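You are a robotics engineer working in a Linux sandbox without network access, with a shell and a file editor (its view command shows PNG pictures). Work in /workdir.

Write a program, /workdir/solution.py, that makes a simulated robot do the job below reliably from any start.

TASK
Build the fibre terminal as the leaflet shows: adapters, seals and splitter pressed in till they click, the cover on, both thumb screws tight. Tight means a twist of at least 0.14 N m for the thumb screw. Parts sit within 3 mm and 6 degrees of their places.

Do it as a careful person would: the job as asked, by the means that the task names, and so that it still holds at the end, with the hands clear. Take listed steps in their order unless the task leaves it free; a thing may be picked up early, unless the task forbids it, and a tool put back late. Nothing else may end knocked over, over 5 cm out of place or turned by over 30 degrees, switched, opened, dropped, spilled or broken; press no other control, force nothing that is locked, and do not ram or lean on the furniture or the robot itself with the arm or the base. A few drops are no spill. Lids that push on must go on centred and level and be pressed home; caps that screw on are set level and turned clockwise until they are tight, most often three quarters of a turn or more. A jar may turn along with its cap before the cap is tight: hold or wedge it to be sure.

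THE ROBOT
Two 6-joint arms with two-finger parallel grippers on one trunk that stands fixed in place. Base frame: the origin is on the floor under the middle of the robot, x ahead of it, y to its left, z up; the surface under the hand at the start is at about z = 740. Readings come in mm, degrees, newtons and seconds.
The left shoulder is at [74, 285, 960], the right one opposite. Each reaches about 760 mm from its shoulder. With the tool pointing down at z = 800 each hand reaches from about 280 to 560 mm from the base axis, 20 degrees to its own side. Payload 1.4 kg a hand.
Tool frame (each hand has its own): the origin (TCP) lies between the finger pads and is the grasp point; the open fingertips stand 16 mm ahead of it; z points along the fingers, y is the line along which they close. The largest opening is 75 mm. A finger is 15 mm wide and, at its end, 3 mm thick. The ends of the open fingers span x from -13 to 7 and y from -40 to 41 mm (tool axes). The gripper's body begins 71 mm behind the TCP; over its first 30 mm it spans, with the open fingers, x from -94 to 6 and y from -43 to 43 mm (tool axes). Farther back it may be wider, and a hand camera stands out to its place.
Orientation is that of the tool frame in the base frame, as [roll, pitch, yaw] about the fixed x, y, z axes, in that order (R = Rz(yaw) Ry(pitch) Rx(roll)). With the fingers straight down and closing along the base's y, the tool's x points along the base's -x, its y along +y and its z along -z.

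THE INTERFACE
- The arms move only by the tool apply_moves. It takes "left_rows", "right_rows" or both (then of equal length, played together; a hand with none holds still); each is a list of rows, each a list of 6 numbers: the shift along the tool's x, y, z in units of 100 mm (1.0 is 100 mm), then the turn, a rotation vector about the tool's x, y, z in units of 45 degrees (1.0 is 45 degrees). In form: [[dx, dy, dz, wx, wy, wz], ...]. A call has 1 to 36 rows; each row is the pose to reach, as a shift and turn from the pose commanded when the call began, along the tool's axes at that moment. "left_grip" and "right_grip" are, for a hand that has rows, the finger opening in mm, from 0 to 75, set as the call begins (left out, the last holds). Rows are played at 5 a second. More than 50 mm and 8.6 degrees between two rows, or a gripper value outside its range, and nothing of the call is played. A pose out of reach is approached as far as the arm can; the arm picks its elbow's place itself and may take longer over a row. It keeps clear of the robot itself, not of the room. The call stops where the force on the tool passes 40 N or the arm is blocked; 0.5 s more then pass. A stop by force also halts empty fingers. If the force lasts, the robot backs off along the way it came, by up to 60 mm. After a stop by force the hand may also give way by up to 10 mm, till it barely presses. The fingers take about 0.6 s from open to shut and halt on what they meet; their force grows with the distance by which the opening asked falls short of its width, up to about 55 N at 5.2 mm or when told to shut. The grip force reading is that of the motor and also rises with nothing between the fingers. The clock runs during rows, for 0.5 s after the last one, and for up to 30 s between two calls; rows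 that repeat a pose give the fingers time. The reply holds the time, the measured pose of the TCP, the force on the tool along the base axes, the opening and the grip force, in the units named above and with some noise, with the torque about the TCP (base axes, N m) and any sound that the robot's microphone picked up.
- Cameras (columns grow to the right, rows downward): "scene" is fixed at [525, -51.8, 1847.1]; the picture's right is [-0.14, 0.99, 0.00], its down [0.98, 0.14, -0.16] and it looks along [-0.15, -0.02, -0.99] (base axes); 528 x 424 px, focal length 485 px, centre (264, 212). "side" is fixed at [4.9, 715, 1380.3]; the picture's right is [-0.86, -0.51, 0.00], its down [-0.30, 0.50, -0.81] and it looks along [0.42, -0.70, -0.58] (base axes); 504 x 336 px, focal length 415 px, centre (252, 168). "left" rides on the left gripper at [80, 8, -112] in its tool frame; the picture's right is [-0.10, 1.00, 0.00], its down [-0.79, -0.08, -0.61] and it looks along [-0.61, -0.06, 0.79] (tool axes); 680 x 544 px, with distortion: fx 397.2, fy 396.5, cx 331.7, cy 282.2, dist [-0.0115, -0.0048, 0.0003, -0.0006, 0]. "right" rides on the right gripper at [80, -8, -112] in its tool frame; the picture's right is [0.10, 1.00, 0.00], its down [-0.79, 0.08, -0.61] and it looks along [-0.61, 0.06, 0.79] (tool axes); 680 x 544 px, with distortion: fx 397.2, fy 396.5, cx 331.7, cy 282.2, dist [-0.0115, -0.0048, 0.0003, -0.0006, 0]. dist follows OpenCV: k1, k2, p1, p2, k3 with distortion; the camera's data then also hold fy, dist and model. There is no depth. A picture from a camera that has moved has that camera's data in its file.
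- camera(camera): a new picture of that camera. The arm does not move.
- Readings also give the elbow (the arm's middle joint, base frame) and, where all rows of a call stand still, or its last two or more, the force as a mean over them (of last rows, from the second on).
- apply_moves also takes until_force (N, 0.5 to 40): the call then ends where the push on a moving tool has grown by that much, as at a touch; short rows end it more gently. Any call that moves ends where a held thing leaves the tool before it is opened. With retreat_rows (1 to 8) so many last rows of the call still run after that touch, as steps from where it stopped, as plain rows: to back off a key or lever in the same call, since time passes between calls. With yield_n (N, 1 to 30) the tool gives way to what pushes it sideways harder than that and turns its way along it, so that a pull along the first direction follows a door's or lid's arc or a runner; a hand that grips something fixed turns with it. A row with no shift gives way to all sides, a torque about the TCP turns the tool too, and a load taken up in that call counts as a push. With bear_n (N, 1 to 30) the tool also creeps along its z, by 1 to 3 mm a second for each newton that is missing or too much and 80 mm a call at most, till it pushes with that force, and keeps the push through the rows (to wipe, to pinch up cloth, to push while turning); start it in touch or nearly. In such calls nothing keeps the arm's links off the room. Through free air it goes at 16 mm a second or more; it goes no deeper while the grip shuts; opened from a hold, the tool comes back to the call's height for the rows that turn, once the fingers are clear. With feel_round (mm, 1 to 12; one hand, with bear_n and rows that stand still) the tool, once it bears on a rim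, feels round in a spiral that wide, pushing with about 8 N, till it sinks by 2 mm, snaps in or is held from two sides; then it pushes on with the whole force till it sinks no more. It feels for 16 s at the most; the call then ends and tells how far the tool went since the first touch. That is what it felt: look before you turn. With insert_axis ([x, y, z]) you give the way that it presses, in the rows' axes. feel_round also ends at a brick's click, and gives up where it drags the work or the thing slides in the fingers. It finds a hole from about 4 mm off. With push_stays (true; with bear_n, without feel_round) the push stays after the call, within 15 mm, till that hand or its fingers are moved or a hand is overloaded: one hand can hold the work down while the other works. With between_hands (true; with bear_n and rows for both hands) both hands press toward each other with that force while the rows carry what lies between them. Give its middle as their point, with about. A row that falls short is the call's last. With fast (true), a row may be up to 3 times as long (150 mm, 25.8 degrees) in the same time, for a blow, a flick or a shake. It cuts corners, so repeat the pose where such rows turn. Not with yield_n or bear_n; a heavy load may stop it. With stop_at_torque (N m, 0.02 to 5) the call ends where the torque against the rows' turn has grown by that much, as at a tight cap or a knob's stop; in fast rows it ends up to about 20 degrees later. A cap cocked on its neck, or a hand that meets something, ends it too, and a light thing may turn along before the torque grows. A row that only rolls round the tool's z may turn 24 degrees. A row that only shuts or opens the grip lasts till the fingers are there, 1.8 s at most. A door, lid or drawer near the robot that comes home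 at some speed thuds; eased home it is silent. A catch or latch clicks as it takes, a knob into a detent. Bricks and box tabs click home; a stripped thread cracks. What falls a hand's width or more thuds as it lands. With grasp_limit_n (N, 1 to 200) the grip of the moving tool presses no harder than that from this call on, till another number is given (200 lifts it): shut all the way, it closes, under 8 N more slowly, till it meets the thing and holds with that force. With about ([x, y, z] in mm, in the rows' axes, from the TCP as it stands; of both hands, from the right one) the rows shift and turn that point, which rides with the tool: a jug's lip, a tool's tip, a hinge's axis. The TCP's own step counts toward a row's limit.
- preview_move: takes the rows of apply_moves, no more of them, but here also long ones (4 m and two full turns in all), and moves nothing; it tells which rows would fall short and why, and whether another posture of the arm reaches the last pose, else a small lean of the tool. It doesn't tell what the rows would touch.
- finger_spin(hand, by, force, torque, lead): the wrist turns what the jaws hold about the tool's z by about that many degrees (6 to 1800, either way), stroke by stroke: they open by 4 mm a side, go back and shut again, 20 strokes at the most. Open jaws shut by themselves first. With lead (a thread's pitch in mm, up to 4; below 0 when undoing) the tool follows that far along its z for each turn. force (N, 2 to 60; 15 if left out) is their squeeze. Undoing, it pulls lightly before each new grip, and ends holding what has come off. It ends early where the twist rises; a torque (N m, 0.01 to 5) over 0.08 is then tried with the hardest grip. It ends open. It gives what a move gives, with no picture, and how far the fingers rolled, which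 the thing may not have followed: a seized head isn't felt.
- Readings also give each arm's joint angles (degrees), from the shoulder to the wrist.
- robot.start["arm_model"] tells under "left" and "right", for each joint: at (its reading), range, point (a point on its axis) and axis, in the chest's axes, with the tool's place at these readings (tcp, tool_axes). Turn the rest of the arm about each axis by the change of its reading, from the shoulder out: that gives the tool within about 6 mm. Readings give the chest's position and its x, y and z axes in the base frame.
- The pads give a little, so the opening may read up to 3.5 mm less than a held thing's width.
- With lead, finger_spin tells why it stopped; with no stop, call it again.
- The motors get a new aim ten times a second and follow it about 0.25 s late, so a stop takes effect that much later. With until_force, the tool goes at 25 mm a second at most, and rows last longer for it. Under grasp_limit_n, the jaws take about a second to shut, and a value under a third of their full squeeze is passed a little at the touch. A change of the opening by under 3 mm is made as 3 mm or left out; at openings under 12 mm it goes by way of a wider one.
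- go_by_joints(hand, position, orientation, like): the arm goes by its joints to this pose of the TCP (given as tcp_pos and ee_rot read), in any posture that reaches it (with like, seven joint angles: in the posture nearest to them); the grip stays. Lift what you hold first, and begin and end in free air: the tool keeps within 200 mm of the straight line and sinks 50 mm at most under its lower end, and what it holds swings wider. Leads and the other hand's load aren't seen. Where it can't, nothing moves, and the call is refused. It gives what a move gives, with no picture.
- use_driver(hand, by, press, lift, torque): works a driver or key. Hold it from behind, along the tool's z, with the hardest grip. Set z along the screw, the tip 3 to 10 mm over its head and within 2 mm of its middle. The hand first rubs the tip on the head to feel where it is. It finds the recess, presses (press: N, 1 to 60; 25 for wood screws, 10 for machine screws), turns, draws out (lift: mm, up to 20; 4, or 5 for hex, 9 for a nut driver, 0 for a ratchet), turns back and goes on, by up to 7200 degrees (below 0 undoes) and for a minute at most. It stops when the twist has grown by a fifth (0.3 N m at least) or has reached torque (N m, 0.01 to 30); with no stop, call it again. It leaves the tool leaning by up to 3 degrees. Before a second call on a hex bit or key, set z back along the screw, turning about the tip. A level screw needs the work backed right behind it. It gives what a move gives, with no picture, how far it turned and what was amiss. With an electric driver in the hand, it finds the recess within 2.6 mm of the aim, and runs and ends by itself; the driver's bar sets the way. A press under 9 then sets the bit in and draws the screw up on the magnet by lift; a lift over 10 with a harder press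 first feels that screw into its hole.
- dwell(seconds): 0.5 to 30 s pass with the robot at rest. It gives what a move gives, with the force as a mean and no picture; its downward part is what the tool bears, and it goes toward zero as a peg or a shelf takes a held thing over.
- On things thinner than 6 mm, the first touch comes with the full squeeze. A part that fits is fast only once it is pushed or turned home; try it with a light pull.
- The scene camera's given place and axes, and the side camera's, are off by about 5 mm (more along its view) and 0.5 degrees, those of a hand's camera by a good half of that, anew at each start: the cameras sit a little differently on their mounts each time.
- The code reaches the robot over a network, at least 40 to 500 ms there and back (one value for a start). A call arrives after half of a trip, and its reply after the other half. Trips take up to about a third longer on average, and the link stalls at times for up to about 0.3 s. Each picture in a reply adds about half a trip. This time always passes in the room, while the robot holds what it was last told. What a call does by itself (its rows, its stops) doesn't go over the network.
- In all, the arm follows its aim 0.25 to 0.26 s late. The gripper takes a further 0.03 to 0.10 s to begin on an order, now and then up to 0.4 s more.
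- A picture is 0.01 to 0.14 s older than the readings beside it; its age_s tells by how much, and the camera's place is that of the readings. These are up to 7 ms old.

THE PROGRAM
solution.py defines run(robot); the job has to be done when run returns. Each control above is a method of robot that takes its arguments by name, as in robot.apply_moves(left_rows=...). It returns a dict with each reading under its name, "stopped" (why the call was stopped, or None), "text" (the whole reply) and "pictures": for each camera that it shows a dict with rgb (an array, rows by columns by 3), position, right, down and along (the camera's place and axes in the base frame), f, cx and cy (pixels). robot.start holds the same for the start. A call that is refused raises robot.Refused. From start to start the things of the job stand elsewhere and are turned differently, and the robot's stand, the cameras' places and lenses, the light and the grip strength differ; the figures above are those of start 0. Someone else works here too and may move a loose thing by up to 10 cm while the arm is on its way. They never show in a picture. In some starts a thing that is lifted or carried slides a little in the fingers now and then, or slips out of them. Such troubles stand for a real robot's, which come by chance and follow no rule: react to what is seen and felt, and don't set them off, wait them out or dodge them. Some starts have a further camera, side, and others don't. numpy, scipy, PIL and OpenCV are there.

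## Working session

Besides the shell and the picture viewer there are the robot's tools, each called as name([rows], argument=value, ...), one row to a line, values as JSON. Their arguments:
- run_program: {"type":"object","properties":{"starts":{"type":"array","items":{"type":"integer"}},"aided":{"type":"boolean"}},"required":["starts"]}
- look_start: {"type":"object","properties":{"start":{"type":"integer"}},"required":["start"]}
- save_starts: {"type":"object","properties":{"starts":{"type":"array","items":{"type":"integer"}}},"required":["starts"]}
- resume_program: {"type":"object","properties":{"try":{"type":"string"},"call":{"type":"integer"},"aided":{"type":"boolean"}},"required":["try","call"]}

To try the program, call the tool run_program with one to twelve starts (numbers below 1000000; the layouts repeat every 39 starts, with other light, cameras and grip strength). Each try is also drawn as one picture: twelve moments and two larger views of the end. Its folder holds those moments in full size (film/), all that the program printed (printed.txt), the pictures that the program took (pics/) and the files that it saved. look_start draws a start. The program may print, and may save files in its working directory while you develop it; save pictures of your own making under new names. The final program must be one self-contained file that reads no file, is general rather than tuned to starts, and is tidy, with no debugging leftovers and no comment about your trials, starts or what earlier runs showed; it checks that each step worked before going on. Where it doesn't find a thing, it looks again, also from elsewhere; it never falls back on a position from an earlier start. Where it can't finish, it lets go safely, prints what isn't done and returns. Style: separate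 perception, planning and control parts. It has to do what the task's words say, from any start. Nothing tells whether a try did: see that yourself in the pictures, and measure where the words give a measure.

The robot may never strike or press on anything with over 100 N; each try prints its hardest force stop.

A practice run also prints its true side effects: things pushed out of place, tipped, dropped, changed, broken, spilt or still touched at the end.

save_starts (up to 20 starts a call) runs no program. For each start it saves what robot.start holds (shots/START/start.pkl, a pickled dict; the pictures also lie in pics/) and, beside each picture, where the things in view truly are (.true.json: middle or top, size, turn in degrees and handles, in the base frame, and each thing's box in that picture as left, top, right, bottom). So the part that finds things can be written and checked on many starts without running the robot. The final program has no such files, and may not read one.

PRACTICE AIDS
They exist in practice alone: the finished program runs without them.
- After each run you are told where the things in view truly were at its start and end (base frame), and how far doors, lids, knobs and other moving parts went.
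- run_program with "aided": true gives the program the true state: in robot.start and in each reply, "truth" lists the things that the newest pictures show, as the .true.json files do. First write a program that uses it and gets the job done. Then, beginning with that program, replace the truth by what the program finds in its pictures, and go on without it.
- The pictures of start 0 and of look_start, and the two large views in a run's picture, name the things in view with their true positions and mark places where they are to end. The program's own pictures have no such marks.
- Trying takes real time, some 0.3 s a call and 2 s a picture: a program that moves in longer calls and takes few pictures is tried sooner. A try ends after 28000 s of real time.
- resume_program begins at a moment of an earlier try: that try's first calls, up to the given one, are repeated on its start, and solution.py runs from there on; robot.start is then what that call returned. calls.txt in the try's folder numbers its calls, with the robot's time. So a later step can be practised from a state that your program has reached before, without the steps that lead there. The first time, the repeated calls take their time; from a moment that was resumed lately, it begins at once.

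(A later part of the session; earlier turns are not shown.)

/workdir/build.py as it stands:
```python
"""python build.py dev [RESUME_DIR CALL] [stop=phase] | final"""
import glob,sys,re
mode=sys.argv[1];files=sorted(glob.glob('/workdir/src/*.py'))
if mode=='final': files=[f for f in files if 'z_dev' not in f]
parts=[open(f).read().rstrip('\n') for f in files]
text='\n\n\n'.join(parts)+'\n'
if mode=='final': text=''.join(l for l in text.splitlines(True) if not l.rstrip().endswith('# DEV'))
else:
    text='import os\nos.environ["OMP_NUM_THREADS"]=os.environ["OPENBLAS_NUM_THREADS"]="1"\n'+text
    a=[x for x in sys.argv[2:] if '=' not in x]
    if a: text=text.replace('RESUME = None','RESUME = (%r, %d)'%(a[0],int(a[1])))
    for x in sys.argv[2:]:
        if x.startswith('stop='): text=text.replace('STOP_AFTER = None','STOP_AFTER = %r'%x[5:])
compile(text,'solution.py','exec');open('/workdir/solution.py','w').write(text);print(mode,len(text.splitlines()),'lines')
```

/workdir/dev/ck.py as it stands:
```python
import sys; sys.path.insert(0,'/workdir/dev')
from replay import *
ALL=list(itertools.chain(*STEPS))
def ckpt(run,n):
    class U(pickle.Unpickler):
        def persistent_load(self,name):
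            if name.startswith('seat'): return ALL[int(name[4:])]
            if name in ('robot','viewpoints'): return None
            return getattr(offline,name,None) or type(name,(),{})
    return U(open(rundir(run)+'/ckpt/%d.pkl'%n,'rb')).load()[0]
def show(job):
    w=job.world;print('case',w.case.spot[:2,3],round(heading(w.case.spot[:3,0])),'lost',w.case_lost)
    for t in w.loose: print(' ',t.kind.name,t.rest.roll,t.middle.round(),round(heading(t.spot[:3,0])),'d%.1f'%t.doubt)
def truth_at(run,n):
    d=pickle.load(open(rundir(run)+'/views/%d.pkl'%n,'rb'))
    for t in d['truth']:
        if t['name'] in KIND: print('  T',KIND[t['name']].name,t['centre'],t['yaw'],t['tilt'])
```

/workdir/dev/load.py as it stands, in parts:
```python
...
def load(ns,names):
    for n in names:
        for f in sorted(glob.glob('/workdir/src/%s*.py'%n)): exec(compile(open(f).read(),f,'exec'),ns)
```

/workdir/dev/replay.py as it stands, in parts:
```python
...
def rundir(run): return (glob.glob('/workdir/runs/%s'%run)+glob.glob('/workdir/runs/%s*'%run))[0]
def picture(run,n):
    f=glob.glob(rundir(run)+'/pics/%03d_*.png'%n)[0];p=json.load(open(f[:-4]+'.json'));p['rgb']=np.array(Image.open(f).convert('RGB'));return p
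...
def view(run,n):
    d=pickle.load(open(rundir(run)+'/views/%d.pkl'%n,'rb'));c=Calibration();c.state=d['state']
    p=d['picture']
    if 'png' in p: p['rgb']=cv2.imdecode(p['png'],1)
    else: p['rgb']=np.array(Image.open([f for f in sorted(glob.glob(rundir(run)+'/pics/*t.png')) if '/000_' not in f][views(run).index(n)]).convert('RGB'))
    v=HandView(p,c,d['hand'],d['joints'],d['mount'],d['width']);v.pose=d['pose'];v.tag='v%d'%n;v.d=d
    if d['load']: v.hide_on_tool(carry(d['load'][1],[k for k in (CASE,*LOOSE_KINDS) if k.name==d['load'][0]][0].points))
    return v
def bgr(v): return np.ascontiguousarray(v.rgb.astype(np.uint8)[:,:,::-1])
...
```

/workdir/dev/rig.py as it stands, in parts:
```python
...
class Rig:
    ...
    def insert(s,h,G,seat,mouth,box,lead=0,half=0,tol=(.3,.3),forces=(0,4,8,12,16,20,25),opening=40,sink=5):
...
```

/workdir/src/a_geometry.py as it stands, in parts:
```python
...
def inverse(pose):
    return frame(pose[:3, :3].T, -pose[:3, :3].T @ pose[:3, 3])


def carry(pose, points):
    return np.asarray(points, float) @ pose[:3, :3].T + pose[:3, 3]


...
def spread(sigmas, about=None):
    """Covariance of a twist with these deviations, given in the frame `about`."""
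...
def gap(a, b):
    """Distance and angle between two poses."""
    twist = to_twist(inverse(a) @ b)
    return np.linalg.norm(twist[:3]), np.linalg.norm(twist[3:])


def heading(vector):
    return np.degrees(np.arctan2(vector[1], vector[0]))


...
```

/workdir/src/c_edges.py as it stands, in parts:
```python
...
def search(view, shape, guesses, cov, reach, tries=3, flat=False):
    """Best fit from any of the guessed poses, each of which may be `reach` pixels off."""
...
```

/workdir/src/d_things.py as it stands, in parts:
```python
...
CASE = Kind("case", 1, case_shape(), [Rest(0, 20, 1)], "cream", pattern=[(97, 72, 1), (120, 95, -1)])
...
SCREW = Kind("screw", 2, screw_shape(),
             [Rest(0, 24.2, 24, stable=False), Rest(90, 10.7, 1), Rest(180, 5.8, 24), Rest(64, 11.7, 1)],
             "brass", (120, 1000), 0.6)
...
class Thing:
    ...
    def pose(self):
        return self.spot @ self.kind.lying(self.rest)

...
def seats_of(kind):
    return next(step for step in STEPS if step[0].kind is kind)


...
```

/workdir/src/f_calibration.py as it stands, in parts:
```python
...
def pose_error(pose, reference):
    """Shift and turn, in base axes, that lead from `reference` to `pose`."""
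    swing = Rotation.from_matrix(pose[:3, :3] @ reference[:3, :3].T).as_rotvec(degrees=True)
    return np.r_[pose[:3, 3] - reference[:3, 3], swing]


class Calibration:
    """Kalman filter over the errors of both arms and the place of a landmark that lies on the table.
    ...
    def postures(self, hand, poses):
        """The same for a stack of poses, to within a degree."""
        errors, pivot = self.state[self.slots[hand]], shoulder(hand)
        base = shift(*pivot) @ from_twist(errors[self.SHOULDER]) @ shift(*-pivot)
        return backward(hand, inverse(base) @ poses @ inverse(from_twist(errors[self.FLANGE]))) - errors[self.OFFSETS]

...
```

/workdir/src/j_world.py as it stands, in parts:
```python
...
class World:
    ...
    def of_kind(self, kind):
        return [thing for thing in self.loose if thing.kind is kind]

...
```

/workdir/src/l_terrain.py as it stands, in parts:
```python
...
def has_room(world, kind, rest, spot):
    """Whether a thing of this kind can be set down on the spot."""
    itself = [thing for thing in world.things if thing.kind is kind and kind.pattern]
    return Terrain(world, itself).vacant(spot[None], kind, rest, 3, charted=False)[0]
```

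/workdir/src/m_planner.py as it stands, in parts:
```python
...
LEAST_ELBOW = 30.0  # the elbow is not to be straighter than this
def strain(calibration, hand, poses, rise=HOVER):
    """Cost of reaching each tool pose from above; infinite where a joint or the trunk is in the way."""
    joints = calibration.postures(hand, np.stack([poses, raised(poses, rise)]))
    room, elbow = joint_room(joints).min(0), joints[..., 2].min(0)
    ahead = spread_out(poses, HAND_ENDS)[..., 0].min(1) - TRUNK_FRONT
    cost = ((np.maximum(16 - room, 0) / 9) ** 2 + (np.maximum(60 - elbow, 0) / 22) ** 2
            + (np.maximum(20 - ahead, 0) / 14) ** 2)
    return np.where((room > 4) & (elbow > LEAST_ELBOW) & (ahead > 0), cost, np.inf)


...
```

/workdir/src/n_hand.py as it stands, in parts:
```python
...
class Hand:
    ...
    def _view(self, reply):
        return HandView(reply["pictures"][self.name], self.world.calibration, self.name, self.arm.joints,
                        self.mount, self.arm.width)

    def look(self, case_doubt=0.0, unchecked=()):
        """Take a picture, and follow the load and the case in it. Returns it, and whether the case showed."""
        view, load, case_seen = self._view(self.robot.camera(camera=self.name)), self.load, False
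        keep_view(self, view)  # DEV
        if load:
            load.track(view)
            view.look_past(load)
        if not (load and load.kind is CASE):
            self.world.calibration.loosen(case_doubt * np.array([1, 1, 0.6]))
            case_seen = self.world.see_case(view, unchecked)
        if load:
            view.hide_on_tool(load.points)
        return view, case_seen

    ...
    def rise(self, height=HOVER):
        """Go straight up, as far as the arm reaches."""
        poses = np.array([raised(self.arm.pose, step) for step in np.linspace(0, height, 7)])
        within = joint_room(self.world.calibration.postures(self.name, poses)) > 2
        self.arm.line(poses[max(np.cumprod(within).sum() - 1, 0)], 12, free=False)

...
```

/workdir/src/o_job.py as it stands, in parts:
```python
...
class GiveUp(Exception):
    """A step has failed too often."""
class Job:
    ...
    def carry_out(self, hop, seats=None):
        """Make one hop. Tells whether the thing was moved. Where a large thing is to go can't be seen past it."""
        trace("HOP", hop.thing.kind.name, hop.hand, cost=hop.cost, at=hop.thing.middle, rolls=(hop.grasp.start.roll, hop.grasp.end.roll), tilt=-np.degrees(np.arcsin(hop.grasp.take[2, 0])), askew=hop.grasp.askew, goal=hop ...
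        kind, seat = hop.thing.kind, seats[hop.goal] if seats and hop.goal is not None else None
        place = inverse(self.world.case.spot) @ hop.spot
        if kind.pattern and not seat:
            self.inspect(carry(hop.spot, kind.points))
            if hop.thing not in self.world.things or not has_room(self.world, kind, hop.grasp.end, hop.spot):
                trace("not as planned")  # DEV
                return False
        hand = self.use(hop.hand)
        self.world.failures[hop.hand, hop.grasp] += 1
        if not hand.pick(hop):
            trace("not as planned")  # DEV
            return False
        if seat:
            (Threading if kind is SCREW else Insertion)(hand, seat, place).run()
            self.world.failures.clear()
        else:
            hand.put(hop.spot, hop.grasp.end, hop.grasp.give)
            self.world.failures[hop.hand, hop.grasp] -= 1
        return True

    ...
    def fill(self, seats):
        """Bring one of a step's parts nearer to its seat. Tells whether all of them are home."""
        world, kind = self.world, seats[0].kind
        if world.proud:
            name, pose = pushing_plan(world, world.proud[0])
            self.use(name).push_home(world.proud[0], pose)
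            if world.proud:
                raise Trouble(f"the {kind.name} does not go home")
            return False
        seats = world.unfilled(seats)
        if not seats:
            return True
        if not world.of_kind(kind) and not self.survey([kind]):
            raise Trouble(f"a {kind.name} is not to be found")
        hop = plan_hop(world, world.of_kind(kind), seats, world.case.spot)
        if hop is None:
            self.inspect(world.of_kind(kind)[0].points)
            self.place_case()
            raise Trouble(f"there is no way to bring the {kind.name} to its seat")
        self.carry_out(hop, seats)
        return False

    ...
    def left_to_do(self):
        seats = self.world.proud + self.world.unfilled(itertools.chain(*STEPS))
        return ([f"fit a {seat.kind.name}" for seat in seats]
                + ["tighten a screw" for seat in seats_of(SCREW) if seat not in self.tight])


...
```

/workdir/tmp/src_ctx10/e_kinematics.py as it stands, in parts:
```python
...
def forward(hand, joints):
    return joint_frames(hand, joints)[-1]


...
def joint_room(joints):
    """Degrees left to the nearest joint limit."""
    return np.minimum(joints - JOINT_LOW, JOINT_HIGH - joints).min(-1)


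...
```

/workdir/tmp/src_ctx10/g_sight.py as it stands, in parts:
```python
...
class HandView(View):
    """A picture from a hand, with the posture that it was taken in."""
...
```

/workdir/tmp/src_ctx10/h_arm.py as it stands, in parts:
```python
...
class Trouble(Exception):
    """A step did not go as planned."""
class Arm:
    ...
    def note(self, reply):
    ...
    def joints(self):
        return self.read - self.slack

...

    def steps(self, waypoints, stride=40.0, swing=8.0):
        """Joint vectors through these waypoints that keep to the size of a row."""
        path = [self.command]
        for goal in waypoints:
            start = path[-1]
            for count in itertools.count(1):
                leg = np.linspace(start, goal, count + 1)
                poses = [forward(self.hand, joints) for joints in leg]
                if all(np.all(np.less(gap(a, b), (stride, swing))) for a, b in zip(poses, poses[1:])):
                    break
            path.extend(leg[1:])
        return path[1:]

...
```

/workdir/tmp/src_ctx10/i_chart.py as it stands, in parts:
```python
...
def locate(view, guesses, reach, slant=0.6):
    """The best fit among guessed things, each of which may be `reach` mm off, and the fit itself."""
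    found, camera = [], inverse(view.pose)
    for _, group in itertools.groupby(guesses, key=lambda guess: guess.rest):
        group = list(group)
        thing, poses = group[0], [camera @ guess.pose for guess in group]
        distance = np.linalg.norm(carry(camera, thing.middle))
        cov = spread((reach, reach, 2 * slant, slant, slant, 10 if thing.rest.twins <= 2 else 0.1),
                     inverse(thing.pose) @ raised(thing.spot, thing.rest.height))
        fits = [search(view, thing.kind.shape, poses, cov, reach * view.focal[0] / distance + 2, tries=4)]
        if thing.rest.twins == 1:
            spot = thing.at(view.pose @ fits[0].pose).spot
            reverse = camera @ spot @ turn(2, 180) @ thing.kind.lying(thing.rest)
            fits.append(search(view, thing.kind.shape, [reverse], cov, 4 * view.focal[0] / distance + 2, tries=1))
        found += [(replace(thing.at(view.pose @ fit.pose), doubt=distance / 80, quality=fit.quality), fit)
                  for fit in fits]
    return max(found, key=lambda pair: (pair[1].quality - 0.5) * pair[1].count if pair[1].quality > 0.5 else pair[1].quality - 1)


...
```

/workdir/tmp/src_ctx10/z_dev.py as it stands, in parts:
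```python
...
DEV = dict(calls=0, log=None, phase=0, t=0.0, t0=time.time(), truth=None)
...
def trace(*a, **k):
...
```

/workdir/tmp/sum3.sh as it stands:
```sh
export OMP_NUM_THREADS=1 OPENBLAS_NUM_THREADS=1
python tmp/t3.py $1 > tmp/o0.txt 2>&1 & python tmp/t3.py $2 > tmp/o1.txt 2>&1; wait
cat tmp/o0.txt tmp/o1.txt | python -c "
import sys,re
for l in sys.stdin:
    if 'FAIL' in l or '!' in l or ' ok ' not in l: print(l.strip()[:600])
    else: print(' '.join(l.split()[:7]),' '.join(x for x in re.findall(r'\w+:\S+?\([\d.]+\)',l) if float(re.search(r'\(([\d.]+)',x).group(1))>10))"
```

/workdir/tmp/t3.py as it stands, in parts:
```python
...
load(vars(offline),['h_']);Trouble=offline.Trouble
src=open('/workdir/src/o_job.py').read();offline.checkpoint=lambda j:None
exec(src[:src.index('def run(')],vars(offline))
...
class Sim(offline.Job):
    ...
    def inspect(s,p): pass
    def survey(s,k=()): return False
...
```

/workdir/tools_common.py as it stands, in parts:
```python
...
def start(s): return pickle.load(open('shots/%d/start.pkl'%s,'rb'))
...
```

View /workdir/tmp/a.png

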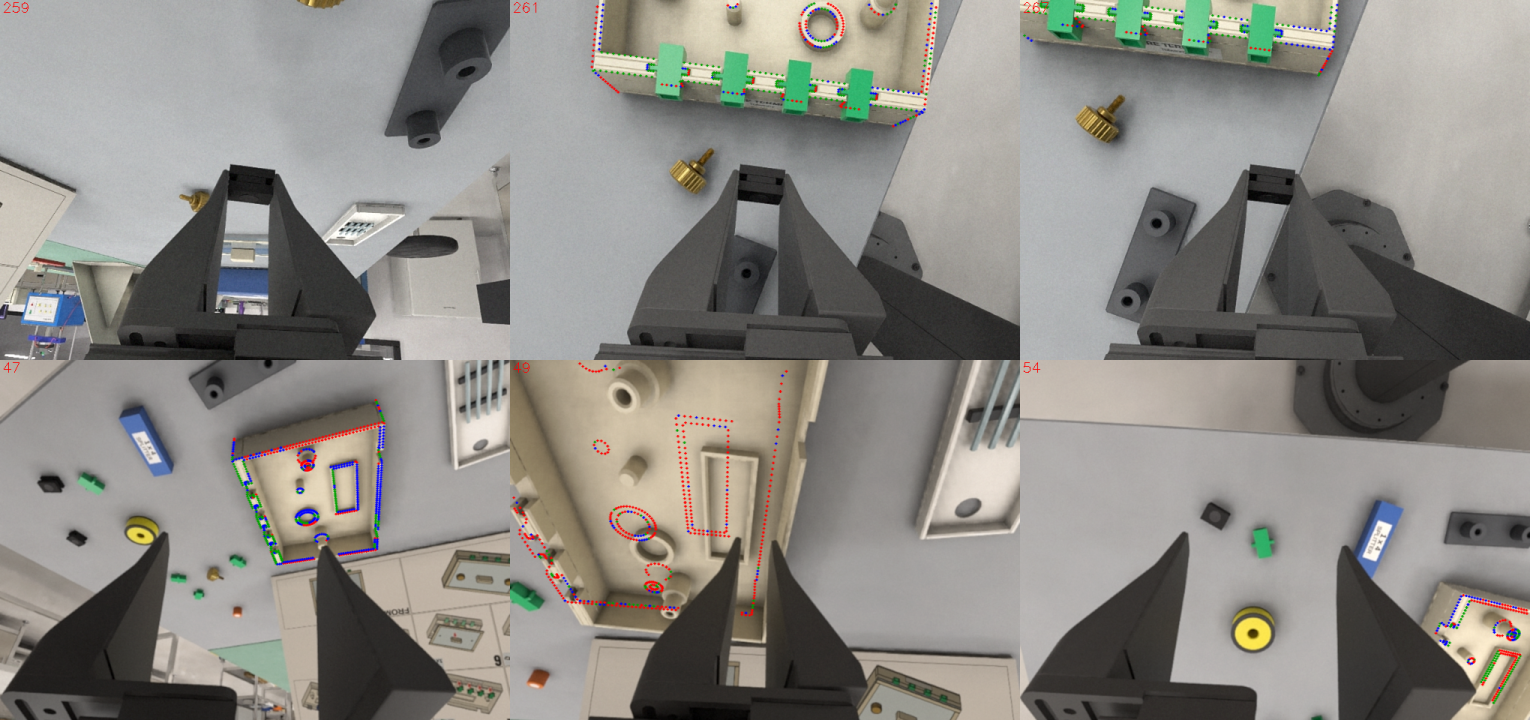

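```bash
cd /workdir && cat > solution.py <<'EOF'
import numpy as np, cv2
def run(robot):
    prev=None
    def shot(tag):
        nonlocal prev
        r=robot.camera(camera="right");p=r["pictures"]["right"];g=cv2.cvtColor(np.asarray(p["rgb"],np.uint8),cv2.COLOR_RGB2GRAY)[:230].astype(np.float32)
        if prev is None: prev=g
        s,_=cv2.phaseCorrelate(prev,g)
        print(tag,r.get("time_s"),p["age_s"],np.round(s,1),r.get("right_joint angles"),r.get("right_force"),p["position"])
    print(robot.start["right_joint angles"],robot.start["right_force"])
    for k in range(6): shot("a")
    r=robot.dwell(seconds=3);print(r["right_force"])
    for k in range(4): shot("b")
    r=robot.apply_moves(right_rows=[[0]*6]*5)
    for k in range(4): shot("c")
EOF
```

```text
(no output)
```

resume_program(try="040_start34", call=48)

```text
start 34: the program ran to its end; ended at 132 s after 16 calls; force stops 0; side effects: none; picture: runs/041_start34/film.png
truly, at the start (base frame, mm): terminal case middle [491.0, -78.0, 758.0], turned -11.0 degrees; slack spool middle [444.0, -320.0, 749.0], turned 32.0 degrees; desiccant capsule middle [739.0, -332.0, 749.0], turned 104.0 degrees; splice deck middle [436.0, 92.0, 746.0], turned 3.0 degrees; terminal cover middle [469.0, 244.0, 757.0], turned -175.0 degrees; flanged adapter middle [353.0, -315.0, 745.0], turned -76.0 degrees; flanged adapter middle [576.0, -236.0, 745.0], turned 105.0 degrees; flanged adapter middle [577.0, -363.0, 745.0], turned -37.0 degrees; flanged adapter middle [643.0, -366.0, 745.0], turned -136.0 degrees; cable seal middle [414.0, -428.0, 746.0], turned -180.0 degrees; cable seal middle [330.0, -359.0, 746.0], turned 62.0 degrees; splitter cassette middle [344.0, -209.0,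 748.0], turned -15.0 degrees; thumb screw middle [293.0, 69.0, 750.0], turned -178.0 degrees; thumb screw middle [593.0, -289.0, 750.0], turned -67.0 degrees; screw holder middle [330.0, -90.0, 749.0], turned -90.0 degrees
truly, at the end (base frame, mm): terminal case middle [491.0, -78.0, 758.0], turned -11.0 degrees; slack spool middle [444.0, -320.0, 749.0], turned 32.0 degrees; desiccant capsule middle [739.0, -332.0, 749.0], turned 104.0 degrees; splice deck middle [436.0, 92.0, 746.0], turned 3.0 degrees; terminal cover middle [469.0, 244.0, 757.0], turned -175.0 degrees; flanged adapter middle [353.0, -315.0, 745.0], turned -76.0 degrees; flanged adapter middle [576.0, -236.0, 745.0], turned 105.0 degrees; flanged adapter middle [577.0, -363.0, 745.0], turned -37.0 degrees; flanged adapter middle [643.0, -366.0, 745.0], turned -136.0 degrees; cable seal middle [414.0, -428.0, 746.0], turned -180.0 degrees; cable seal middle [330.0, -359.0, 746.0], turned 62.0 degrees; splitter cassette middle [344.0, -209.0, 748.0], turned -15.0 degrees; thumb screw middle [293.0, 69.0, 750.0], turned -178.0 degrees; thumb screw middle [593.0, -289.0, 750.0], turned -67.0 degrees; screw holder middle [330.0, -90.0, 749.0], turned -90.0 degrees; leaflet middle [760.0, -8.0, 873.0], turned -95.0 degrees
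[33.4, 61.3, 0.0, 46.8, 56.2, 97.3, 41.8] [4.0, 3.4, -2.2]
a None 0.044 [0. 0.] None None [392.3   2.6 908.1]
a None 0.04 [0.6 0.3] None None [393.3   2.3 909.4]
a None 0.03 [-0.2  0.1] None None [392.    1.5 907.6]
a None 0.016 [ 0.1 -0.2] None None [393.3   2.2 909.5]
a None 0.039 [0.2 0. ] None None [393.3   2.2 909.5]
a None 0.039 [-0.   0.2] None None [393.3   2.2 909.5]
[-4.9, -2.9, -2.4]
b None 0.022 [ 0.2 -0.2] None None [393.5   2.3 909.9]
b None 0.022 [ 0.3 -0.1] None None [393.6   2.3 909.9]
b None 0.022 [ 0.2 -0.1] None None [393.6   2.3 909.9]
b None 0.041 [0.2 0. ] None None [393.6   2.3 909.9]
c None 0.035 [ 0.3 -0.1] None None [393.5   2.3 910.2]
c None 0.041 [0.4 0.1] None None [393.5   2.3 910.2]
c None 0.018 [0.2 0.1] None None [393.5   2.3 910.2]
c None 0.027 [ 0.3 -0.2] None None [393.5   2.3 910.2]
```

```bash
cd /workdir && ls runs/041_start34/pics | head -30 | tr '\n' ' '; python - <<'EOF'
import sys; sys.path.insert(0,'/workdir/dev')
from ck import *
a=view('040_start34',49);fs=sorted(glob.glob('runs/041_start34/pics/*right.png'))
ims=[bgr(a)[:470]]+[cv2.imread(f)[:470] for f in (fs[0],fs[1])]
cv2.imwrite('tmp/a.png',cv2.resize(np.hstack(ims),None,fx=0.7,fy=0.7,interpolation=cv2.INTER_AREA));print(fs[:2],a.d['picture']['position'])
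for n in (45,47,49,54,56,58,60,65):
    d=pickle.load(open(rundir('040_start34')+'/views/%d.pkl'%n,'rb'));print(n,d['joints'].round(),d['width'],d['case'][:2,3],heading(d['case'][:3,0]))
EOF
```

```text
064_right.json 064_right.png 065_right.json 065_right.png 066_right.json 066_right.png 067_right.json 067_right.png 068_right.json 068_right.png 069_right.json 069_right.png 071_right.json 071_right.png 072_right.json 072_right.png 073_right.json 073_right.png 074_right.json 074_right.png 077_right.json 077_right.png 078_right.json 078_right.png 079_right.json 079_right.png 080_right.json 080_right.png ['runs/041_start34/pics/064_right.png', 'runs/041_start34/pics/065_right.png'] [392.    2.6 908. ]
45 [24. 25. 78. 71. 88. 29.] 75.0 [490.39 -73.57] -10.927601491859852
47 [ 45.  11.  96.  62. 108.  76.] 75.0 [490.4  -73.62] -10.921833070922112
49 [34. 61. 47. 56. 97. 42.] 14.6 [490.4 -73.6] -10.9093676272825
54 [-4. 25. 99. 69. 89. -4.] 75.0 [490.4 -73.6] -10.9093676272825
56 [25. 24. 78. 70. 88. 30.] 75.0 [489.41 -73.77] -10.668706407464652
58 [ 45.  11.  95.  63. 108.  76.] 75.0 [490.04 -74.22] -10.895564187417493
60 [ 37.  49.  69.  37. 107.  44.] 14.8 [490.31 -74.25] -10.935874281970088
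65 [ 37.  52.  70.  34. 106.  43.] 14.8 [490.01 -73.84] -10.911314138967802
```

View /workdir/tmp/a.png

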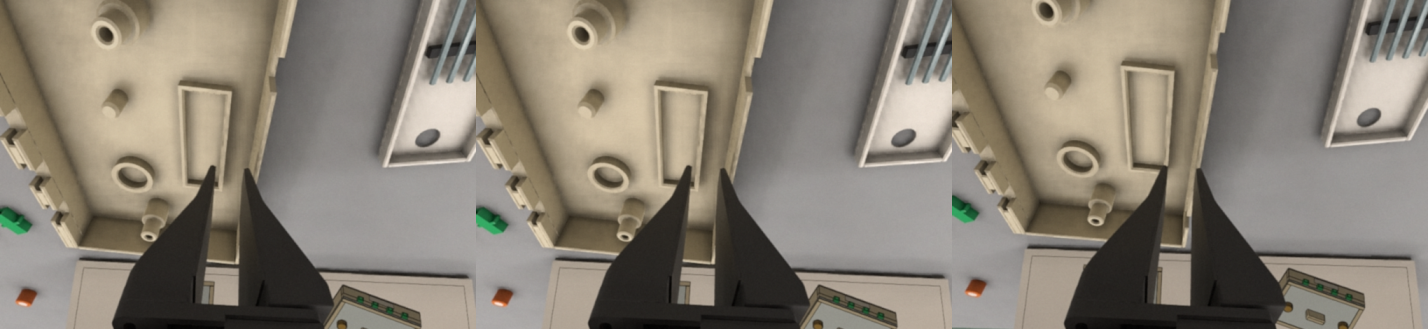

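```bash
cd /workdir && python - <<'EOF'
import sys; sys.path.insert(0,'/workdir/dev')
from ck import *
a=view('040_start34',49);g=inverse(a.pose)@a.d['case']
for f in sorted(glob.glob('runs/041_start34/pics/*right.png')):
    n=int(os.path.basename(f)[:3]);p=picture('041_start34',n);v=HandView(p,Calibration(),'right',a.joints,a.mount,a.d['width']);v.pose=a.pose
    fit=search(v,CASE.shape,[g],spread((20,20,20,6,6,6)),90,tries=5)
    print(n,p['age_s'],round(fit.quality,2),pose_error(a.d['case']@inverse(fit.pose)@inverse(a.mount),a.pose@inverse(a.mount)),p['position'])
EOF
sed -n 48,70p runs/041_start34/calls.txt | paste - - - -
```

```text
64 0.044 0.82 [-11.46  -9.49 -12.84  -1.68   2.73  -0.13] [392.3, 2.6, 908.1]
65 0.04 0.81 [-5.16 -5.54 -3.79 -0.79  1.27 -0.12] [393.3, 2.3, 909.4]
66 0.03 0.83 [-4.15 -4.87 -2.43 -0.61  0.96 -0.11] [392.0, 1.5, 907.6]
67 0.016 0.81 [-1.95 -3.54  0.21 -0.31  0.48 -0.13] [393.3, 2.2, 909.5]
68 0.039 0.81 [-1.92 -3.52  0.21 -0.32  0.47 -0.13] [393.3, 2.2, 909.5]
69 0.039 0.82 [-1.91 -3.51  0.24 -0.32  0.48 -0.12] [393.3, 2.2, 909.5]
71 0.022 0.82 [-1.59 -3.38  0.77 -0.25  0.4  -0.12] [393.5, 2.3, 909.9]
72 0.022 0.82 [-1.55 -3.37  0.78 -0.25  0.41 -0.13] [393.6, 2.3, 909.9]
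73 0.022 0.83 [-1.56 -3.36  0.81 -0.24  0.39 -0.12] [393.6, 2.3, 909.9]
74 0.041 0.83 [-1.53 -3.37  0.87 -0.22  0.39 -0.13] [393.6, 2.3, 909.9]
77 0.035 0.82 [-1.39 -3.25  0.94 -0.26  0.36 -0.13] [393.5, 2.3, 910.2]
78 0.041 0.82 [-1.38 -3.23  0.97 -0.27  0.35 -0.13] [393.5, 2.3, 910.2]
79 0.018 0.82 [-1.35 -3.23  0.98 -0.26  0.34 -0.13] [393.5, 2.3, 910.2]
80 0.027 0.82 [-1.33 -3.22  1.02 -0.26  0.35 -0.13] [393.5, 2.3, 910.2]
48 123.5 s apply_moves	49 123.6 s camera	50 123.8 s camera	51 124.0 s camera
52 124.2 s camera	53 124.4 s camera	54 124.6 s camera	55 128.4 s dwell
56 128.5 s camera	57 128.7 s camera	58 128.9 s camera	59 129.1 s camera
60 130.8 s apply_moves	61 130.9 s camera	62 131.2 s camera	63 131.4 s camera
64 131.6 s camera			
```

```bash
cd /workdir && python - <<'EOF'
def sub(f,a,b):
    s=open('src/'+f).read();assert s.count(a)==1,(f,a,s.count(a));open('src/'+f,'w').write(s.replace(a,b))
sub('h_arm.py','''    def steps(self, waypoints''','''    def come_to_rest(self):
        """Wait till the readings stand still: an arm goes on swaying for a moment after a move."""
        for _ in range(6):
            before = forward(self.hand, self.read)
            self.note(self.robot.dwell(seconds=0.5))
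            trace("rest", moved=gap(before, forward(self.hand, self.read)))  # DEV
            if gap(before, forward(self.hand, self.read))[0] < 0.5:
                return

    def steps(self, waypoints''')
sub('n_hand.py','''        view, load, case_seen = self._view(''','''        self.arm.come_to_rest()
        view, load, case_seen = self._view(''')
sub('n_hand.py','''        within = joint_room(self.world.calibration.postures(self.name, poses)) > 2
''','''        joints = self.world.calibration.postures(self.name, poses)
        within = (joint_room(joints) > 2) & (joints[:, 2] > LEAST_ELBOW - 4)
''')
sub('m_planner.py','''            + (np.maximum(20 - ahead, 0) / 14) ** 2)''','''            + (np.maximum(40 - elbow, 0) / 5) ** 2 + (np.maximum(20 - ahead, 0) / 14) ** 2)''')
sub('i_chart.py','''        if thing.rest.twins == 1:
''','''        if thing.rest.twins == 1 and reach > 3:
''')
sub('o_job.py','''            self.inspect(carry(hop.spot, kind.points))
            if hop.thing not in self.world.things or not has_room(self.world, kind, hop.grasp.end, hop.spot):
''','''            before = hop.thing.spot
            self.inspect(carry(hop.spot, kind.points))
            if (hop.thing not in self.world.things or gap(before, hop.thing.spot)[0] > 12
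                    or not has_room(self.world, kind, hop.grasp.end, hop.spot)):
''')
sub('o_job.py','''        if not world.of_kind(kind) and not self.survey([kind]):
            raise Trouble(f"a {kind.name} is not to be found")
''','''        if not (world.of_kind(kind) or any(self.survey([kind]) or world.of_kind(kind) for _ in range(3))):
            raise GiveUp(f"the next {kind.name} is not to be found")
''')
sub('o_job.py','''        return ([f"fit a {seat.kind.name}" for seat in seats]
                + ["tighten a screw" for seat in seats_of(SCREW) if seat not in self.tight])''','''        tasks = Counter([f"fit {seat.kind.name}" for seat in seats]
                        + ["tighten screw" for seat in seats_of(SCREW) if seat not in self.tight])
        return [f"{task} ({count} left)" for task, count in tasks.items()]''')
EOF
pkill -f t3.py; cat tmp/o0.txt tmp/o1.txt | cut -c1-24; bash tmp/sum3.sh "$(seq 0 2 38)" "$(seq 1 2 37)" > tmp/sum3.txt 2>&1; cat tmp/sum3.txt
```

```text
0 0 ok n 17 t 89 sea:L35
2 0 ok n 20 t 104 ada:Lx
4 0 ok n 19 t 80 sea:L-2
1 0 ok n 17 t 83 sea:R40
3 0 ok n 21 t 100 scr:R0
5 0 ok n 26 t 130 ada:Rx
7 0 ok n 18 t 96 dec:Lx0
Still running in the background as job /tmp/bash_jobs.1000/fd59dd6ae2fc (pid 12732).
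```

```bash
cd /workdir; for i in $(seq 50); do pgrep -f t3.py >/dev/null || break; sleep 10; done; cat tmp/sum3.txt; wc -l tmp/o0.txt tmp/o1.txt
```

```text
0 0 ok n 17 t 98 
2 0 ok n 20 t 132 
4 0 ok n 19 t 80 
6 0 ok n 26 t 172 sea:R35(10.9)
8 0 ok n 24 t 184 
10 0 ok n 22 t 180 
12 0 ok n 17 t 141 
14 0 ok n 18 t 114 
16 0 ok n 19 t 142 
18 0 ok n 17 t 84 
20 0 ok n 20 t 161 
22 0 ok n 18 t 93 
24 0 ok n 23 t 140 spl:R52(12.5)
26 0 ok n 20 t 143 
28 0 ok n 22 t 137 
30 0 ok n 21 t 139 
32 0 ok n 22 t 194 
34 0 ok n 19 t 63 
36 0 ok n 21 t 87 sea:L35(15.2)
38 0 ok n 22 t 110 
1 0 ok n 17 t 89 
3 0 ok n 21 t 126 
5 0 ok n 26 t 130 spo:R52(12.8) cov:L35(17.4) cov:R35(12.3)
7 0 ok n 18 t 89 
9 0 ok n 21 t 110 
11 0 ok n 22 t 98 
13 0 ok n 18 t 105 
15 0 ok n 25 t 162 
17 0 ok n 19 t 115 
19 0 ok n 18 t 91 
21 0 ok n 21 t 144 
23 0 ok n 25 t 202 
25 0 ok n 25 t 183 
27 0 ok n 21 t 144 
29 0 ok n 24 t 127 
31 0 ok n 19 t 66 
33 0 ok n 19 t 111 
35 0 ok n 27 t 154 
37 0 ok n 18 t 108 sea:R-27f(10.4)
   20 tmp/o0.txt
   19 tmp/o1.txt
   39 total
```

```bash
cd /workdir && python build.py dev && cp -r src tmp/src_ctx11a
```

```text
dev 2893 lines
```

run_program(starts=[37,38,44,66,73,75])

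```text
start 37: the program ran to its end; ended at 2167 s after 1296 calls; force stops 0; side effects: none; picture: runs/042_start37/film.png
truly, at the start (base frame, mm): terminal case middle [523.0, -20.0, 758.0], turned -80.0 degrees; slack spool middle [682.0, -201.0, 749.0], turned -87.0 degrees; desiccant capsule middle [608.0, -203.0, 749.0], turned 32.0 degrees; splice deck middle [307.0, 168.0, 746.0], turned -77.0 degrees; terminal cover middle [506.0, 321.0, 757.0], turned -68.0 degrees; flanged adapter middle [476.0, -374.0, 745.0], turned 118.0 degrees; flanged adapter middle [302.0, -164.0, 745.0], turned 78.0 degrees; flanged adapter middle [505.0, -428.0, 745.0], turned -132.0 degrees; flanged adapter middle [317.0, -338.0, 745.0], turned -13.0 degrees; cable seal middle [405.0, 111.0, 746.0], turned -170.0 degrees; cable seal middle [450.0, -313.0, 746.0], turned -43.0 degrees; splitter cassette middle [502.0, -192.0, 748.0], turned 127.0 degrees; thumb screw middle [375.0, -347.0, 750.0], turned 155.0 degrees; thumb screw middle [302.0, 50.0, 750.0], turned 10.0 degrees; screw holder middle [330.0, -40.0, 749.0], turned -90.0 degrees
truly, at the end (base frame, mm): terminal case middle [437.0, -82.0, 758.0], turned -90.0 degrees; slack spool middle [424.0, -58.0, 753.0], turned -88.0 degrees; desiccant capsule middle [423.0, -116.0, 753.0], turned -30.0 degrees; splice deck middle [437.0, -83.0, 769.0], turned -91.0 degrees; terminal cover middle [438.0, -82.0, 787.0], turned -90.0 degrees; flanged adapter middle [373.0, -100.0, 772.0], turned -90.0 degrees; flanged adapter middle [373.0, -28.0, 772.0], turned 90.0 degrees; flanged adapter middle [373.0, -136.0, 772.0], turned -90.0 degrees; flanged adapter middle [373.0, -64.0, 772.0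], turned 90.0 degrees; cable seal middle [506.0, -22.0, 768.0], turned 90.0 degrees; cable seal middle [506.0, -142.0, 768.0], turned -90.0 degrees; splitter cassette middle [473.0, -82.0, 752.0], turned -90.0 degrees; thumb screw middle [437.0, -150.0, 783.0], turned 158.0 degrees; thumb screw middle [438.0, -14.0, 783.0], turned 37.0 degrees; red test plug middle [315.0, 682.0, 745.0], turned -180.0 degrees; blue test plug middle [387.0, 682.0, 745.0], turned -180.0 degrees
The terminal is built.

start 38: the program ran to its end; ended at 2070 s after 1384 calls; force stops 0; side effects: none; picture: runs/042_start38/film.png
truly, at the start (base frame, mm): terminal case middle [513.0, -50.0, 758.0], turned -179.0 degrees; slack spool middle [454.0, -294.0, 749.0], turned -159.0 degrees; desiccant capsule middle [650.0, -262.0, 749.0], turned 39.0 degrees; splice deck middle [397.0, 321.0, 746.0], turned -127.0 degrees; terminal cover middle [708.0, 278.0, 757.0], turned 171.0 degrees; flanged adapter middle [362.0, -203.0, 745.0], turned -177.0 degrees; flanged adapter middle [507.0, -211.0, 745.0], turned -52.0 degrees; flanged adapter middle [516.0, -340.0, 745.0], turned -47.0 degrees; flanged adapter middle [283.0, -266.0, 745.0], turned -45.0 degrees; cable seal middle [338.0, 133.0, 746.0], turned -135.0 degrees; cable seal middle [361.0, -388.0, 746.0], turned 125.0 degrees; splitter cassette middle [636.0, 126.0, 748.0], turned 112.0 degrees; thumb screw middle [508.0, 89.0, 750.0], turned 23.0 degrees; thumb screw middle [421.0, -216.0, 750.0], turned -13.0 degrees; screw holder middle [330.0, 10.0, 749.0], turned -90.0 degrees
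truly, at the end (base frame, mm): terminal case middle [423.0, -81.0, 758.0], turned -105.0 degrees; slack spool middle [415.0, -55.0, 753.0], turned 176.0 degrees; desiccant capsule middle [401.0, -110.0, 753.0], turned -127.0 degrees; splice deck middle [424.0, -81.0, 769.0], turned -105.0 degrees; terminal cover middle [424.0, -81.0, 787.0], turned 75.0 degrees; flanged adapter middle [346.0, -117.0, 772.0], turned -105.0 degrees; flanged adapter middle [375.0, -12.0, 772.0], turned 75.0 degrees; flanged adapter middle [365.0, -47.0, 772.0], turned 75.0 degrees; flanged adapter middle [356.0, -82.0, 772.0], turned 75.0 degrees; cable seal middle [505.0, -41.0, 768.0], turned -104.0 degrees; cable seal middle [474.0, -157.0, 768.0], turned 75.0 degrees; splitter cassette middle [458.0, -91.0, 752.0], turned 75.0 degrees; thumb screw middle [405.0, -147.0, 783.0], turned 156.0 degrees; thumb screw middle [441.0, -16.0, 783.0], turned 27.0 degrees; red test plug middle [315.0, 732.0, 745.0], turned -180.0 degrees; blue test plug middle [387.0, 732.0, 745.0], turned -180.0 degrees
The terminal is built.

start 44: the program ran to its end; ended at 2266 s after 1538 calls; force stops 0; side effects: none; picture: runs/042_start44/film.png
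truly, at the start (base frame, mm): terminal case middle [602.0, 91.0, 758.0], turned -4.0 degrees; slack spool middle [738.0, -209.0, 749.0], turned -132.0 degrees; desiccant capsule middle [436.0, -270.0, 749.0], turned -142.0 degrees; splice deck middle [459.0, 331.0, 746.0], turned -83.0 degrees; terminal cover middle [633.0, 295.0, 757.0], turned -36.0 degrees; flanged adapter middle [416.0, 165.0, 745.0], turned 17.0 degrees; flanged adapter middle [491.0, -233.0, 745.0], turned -141.0 degrees; flanged adapter middle [492.0, -303.0, 745.0], turned 25.0 degrees; flanged adapter middle [496.0, -353.0, 745.0], turned -155.0 degrees; cable seal middle [491.0, -178.0, 746.0], turned -123.0 degrees; cable seal middle [383.0, 98.0, 746.0], turned 8.0 degrees; splitter cassette middle [428.0, -70.0, 748.0], turned -67.0 degrees; thumb screw middle [496.0, -38.0, 750.0], turned 81.0 degrees; thumb screw middle [509.0, -112.0, 750.0], turned 140.0 degrees; screw holder middle [430.0, 60.0, 749.0], turned -90.0 degrees
truly, at the end (base frame, mm): terminal case middle [449.0, -157.0, 758.0], turned 90.0 degrees; slack spool middle [464.0, -180.0, 753.0], turned 5.0 degrees; desiccant capsule middle [463.0, -122.0, 753.0], turned 53.0 degrees; splice deck middle [449.0, -157.0, 769.0], turned -90.0 degrees; terminal cover middle [450.0, -156.0, 787.0], turned -90.0 degrees; flanged adapter middle [514.0, -102.0, 772.0], turned -90.0 degrees; flanged adapter middle [514.0, -138.0, 772.0], turned -90.0 degrees; flanged adapter middle [515.0, -210.0, 772.0], turned 90.0 degrees; flanged adapter middle [515.0, -174.0, 772.0], turned -90.0 degrees; cable seal middle [380.0, -97.0, 768.0], turned -90.0 degrees; cable seal middle [381.0, -217.0, 768.0], turned 90.0 degrees;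 splitter cassette middle [413.0, -157.0, 752.0], turned -90.0 degrees; thumb screw middle [449.0, -89.0, 783.0], turned 18.0 degrees; thumb screw middle [450.0, -225.0, 783.0], turned 140.0 degrees
The right hand is not free yet: there is no room to set the case down.
The right hand is not free yet: there is no room to set the case down.
The right hand is not free yet: there is no room to set the case down.
The terminal is built.

start 66: the program ran to its end; ended at 1937 s after 1227 calls; force stops 0; side effects: none; picture: runs/042_start66/film.png
truly, at the start (base frame, mm): terminal case middle [567.0, -75.0, 758.0], turned -79.0 degrees; slack spool middle [529.0, -358.0, 749.0], turned 26.0 degrees; desiccant capsule middle [489.0, -224.0, 749.0], turned -127.0 degrees; splice deck middle [372.0, 219.0, 746.0], turned 64.0 degrees; terminal cover middle [581.0, 247.0, 757.0], turned 50.0 degrees; flanged adapter middle [514.0, -422.0, 745.0], turned 38.0 degrees; flanged adapter middle [463.0, -455.0, 745.0], turned -98.0 degrees; flanged adapter middle [468.0, -292.0, 745.0], turned 69.0 degrees; flanged adapter middle [428.0, -228.0, 745.0], turned 117.0 degrees; cable seal middle [435.0, -26.0, 746.0], turned 66.0 degrees; cable seal middle [367.0, -408.0, 746.0], turned 166.0 degrees; splitter cassette middle [708.0, -353.0, 748.0], turned 92.0 degrees; thumb screw middle [347.0, -215.0, 750.0], turned -127.0 degrees; thumb screw middle [388.0, -287.0, 750.0], turned 36.0 degrees; screw holder middle [380.0, -90.0, 749.0], turned -90.0 degrees
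truly, at the end (base frame, mm): terminal case middle [419.0, 77.0, 758.0], turned -107.0 degrees; slack spool middle [412.0, 104.0, 753.0], turned -126.0 degrees; desiccant capsule middle [395.0, 48.0, 753.0], turned 170.0 degrees; splice deck middle [418.0, 77.0, 769.0], turned -107.0 degrees; terminal cover middle [420.0, 76.0, 787.0], turned -107.0 degrees; flanged adapter middle [372.0, 147.0, 772.0], turned 73.0 degrees; flanged adapter middle [351.0, 78.0, 772.0], turned 73.0 degrees; flanged adapter middle [362.0, 113.0, 772.0], turned 73.0 degrees; flanged adapter middle [341.0, 44.0, 772.0], turned 73.0 degrees; cable seal middle [502.0, 114.0, 768.0], turned -106.0 degrees; cable seal middle [467.0, -1.0, 768.0], turned -106.0 degrees; splitter cassette middle [453.0, 66.0, 752.0], turned 73.0 degrees; thumb screw middle [438.0, 142.0, 783.0], turned -42.0 degrees; thumb screw middle [399.0, 12.0, 783.0], turned 160.0 degrees; screw holder middle [380.0, -90.0, 749.0], turned -90.0 degrees
The terminal is built.

start 73: the program ran to its end; ended at 1948 s after 1340 calls; force stops 3, the hardest at 40 N; side effects: none; picture: runs/042_start73/film.png
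truly, at the start (base frame, mm): terminal case middle [491.0, -78.0, 758.0], turned -11.0 degrees; slack spool middle [444.0, -320.0, 749.0], turned 32.0 degrees; desiccant capsule middle [739.0, -332.0, 749.0], turned 104.0 degrees; splice deck middle [436.0, 92.0, 746.0], turned 3.0 degrees; terminal cover middle [469.0, 244.0, 757.0], turned -175.0 degrees; flanged adapter middle [353.0, -315.0, 745.0], turned -76.0 degrees; flanged adapter middle [576.0, -236.0, 745.0], turned 105.0 degrees; flanged adapter middle [577.0, -363.0, 745.0], turned -37.0 degrees; flanged adapter middle [643.0, -366.0, 745.0], turned -136.0 degrees; cable seal middle [414.0, -428.0, 746.0], turned -180.0 degrees; cable seal middle [330.0, -359.0, 746.0], turned 62.0 degrees; splitter cassette middle [344.0, -209.0, 748.0], turned -15.0 degrees; thumb screw middle [293.0, 69.0, 750.0], turned -178.0 degrees; thumb screw middle [593.0, -289.0, 750.0], turned -67.0 degrees; screw holder middle [330.0, -90.0, 749.0], turned -90.0 degrees
truly, at the end (base frame, mm): terminal case middle [442.0, -64.0, 758.0], turned -90.0 degrees; slack spool middle [429.0, -40.0, 753.0], turned -29.0 degrees; desiccant capsule middle [429.0, -98.0, 753.0], turned 137.0 degrees; splice deck middle [443.0, -64.0, 769.0], turned 90.0 degrees; terminal cover middle [450.0, -64.0, 787.0], turned -90.0 degrees; flanged adapter middle [377.0, -10.0, 772.0], turned 91.0 degrees; flanged adapter middle [378.0, -118.0, 772.0], turned -89.0 degrees; flanged adapter middle [377.0, -46.0, 772.0], turned 90.0 degrees; flanged adapter middle [377.0, -82.0, 772.0], turned 90.0 degrees; cable seal middle [511.0, -123.0, 768.0], turned 90.0 degrees; cable seal middle [511.0, -3.0, 768.0], turned 91.0 degrees; splitter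 cassette middle [478.0, -63.0, 752.0], turned 90.0 degrees; thumb screw middle [451.0, -132.0, 783.0], turned 107.0 degrees; thumb screw middle [451.0, 4.0, 783.0], turned -62.0 degrees; screw holder middle [330.0, -90.0, 749.0], turned -90.0 degrees
The right hand is not free yet: the right arm stopped short: stopped in row 1 (right hand): the force on the tool passed its limit at 40 N (the readings are from after the stop); the commanded pose is now the measured one.
Giving up: the fingers did not close on the screw's head.
Not done: tighten screw (2 left)

start 75: the program ran to its end; ended at 1780 s after 1154 calls; force stops 0; side effects: none; picture: runs/042_start75/film.png
truly, at the start (base frame, mm): terminal case middle [495.0, 85.0, 758.0], turned -96.0 degrees; slack spool middle [612.0, -99.0, 749.0], turned 176.0 degrees; desiccant capsule middle [431.0, -158.0, 749.0], turned -18.0 degrees; splice deck middle [410.0, 293.0, 746.0], turned 112.0 degrees; terminal cover middle [602.0, 391.0, 757.0], turned -167.0 degrees; flanged adapter middle [509.0, -79.0, 745.0], turned 142.0 degrees; flanged adapter middle [315.0, -294.0, 745.0], turned 174.0 degrees; flanged adapter middle [596.0, -158.0, 745.0], turned -24.0 degrees; flanged adapter middle [353.0, -73.0, 745.0], turned 78.0 degrees; cable seal middle [616.0, 71.0, 746.0], turned 121.0 degrees; cable seal middle [301.0, -228.0, 746.0], turned 154.0 degrees; splitter cassette middle [401.0, -278.0, 748.0], turned -37.0 degrees; thumb screw middle [364.0, -187.0, 750.0], turned -145.0 degrees; thumb screw middle [279.0, 288.0, 750.0], turned 65.0 degrees; screw holder middle [330.0, 60.0, 749.0], turned -90.0 degrees
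truly, at the end (base frame, mm): terminal case middle [383.0, -66.0, 758.0], turned 16.0 degrees; slack spool middle [363.0, -86.0, 753.0], turned 131.0 degrees; desiccant capsule middle [419.0, -70.0, 753.0], turned 87.0 degrees; splice deck middle [383.0, -65.0, 769.0], turned -164.0 degrees; terminal cover middle [383.0, -65.0, 787.0], turned -164.0 degrees; flanged adapter middle [418.0, -123.0, 772.0], turned -165.0 degrees; flanged adapter middle [349.0, -143.0, 772.0], turned -165.0 degrees; flanged adapter middle [452.0, -113.0, 772.0], turned 16.0 degrees; flanged adapter middle [383.0, -133.0, 772.0], turned 16.0 degrees; cable seal middle [307.0, -16.0, 768.0], turned 16.0 degrees; cable seal middle [422.0, 16.0, 768.0], turned 16.0 degrees; splitter cassette middle [373.0, -31.0, 752.0], turned 16.0 degrees; thumb screw middle [317.0, -84.0, 783.0], turned 173.0 degrees; thumb screw middle [448.0, -47.0, 783.0], turned 168.0 degrees; screw holder middle [330.0, 60.0, 749.0], turned -90.0 degrees
The terminal is built.
```

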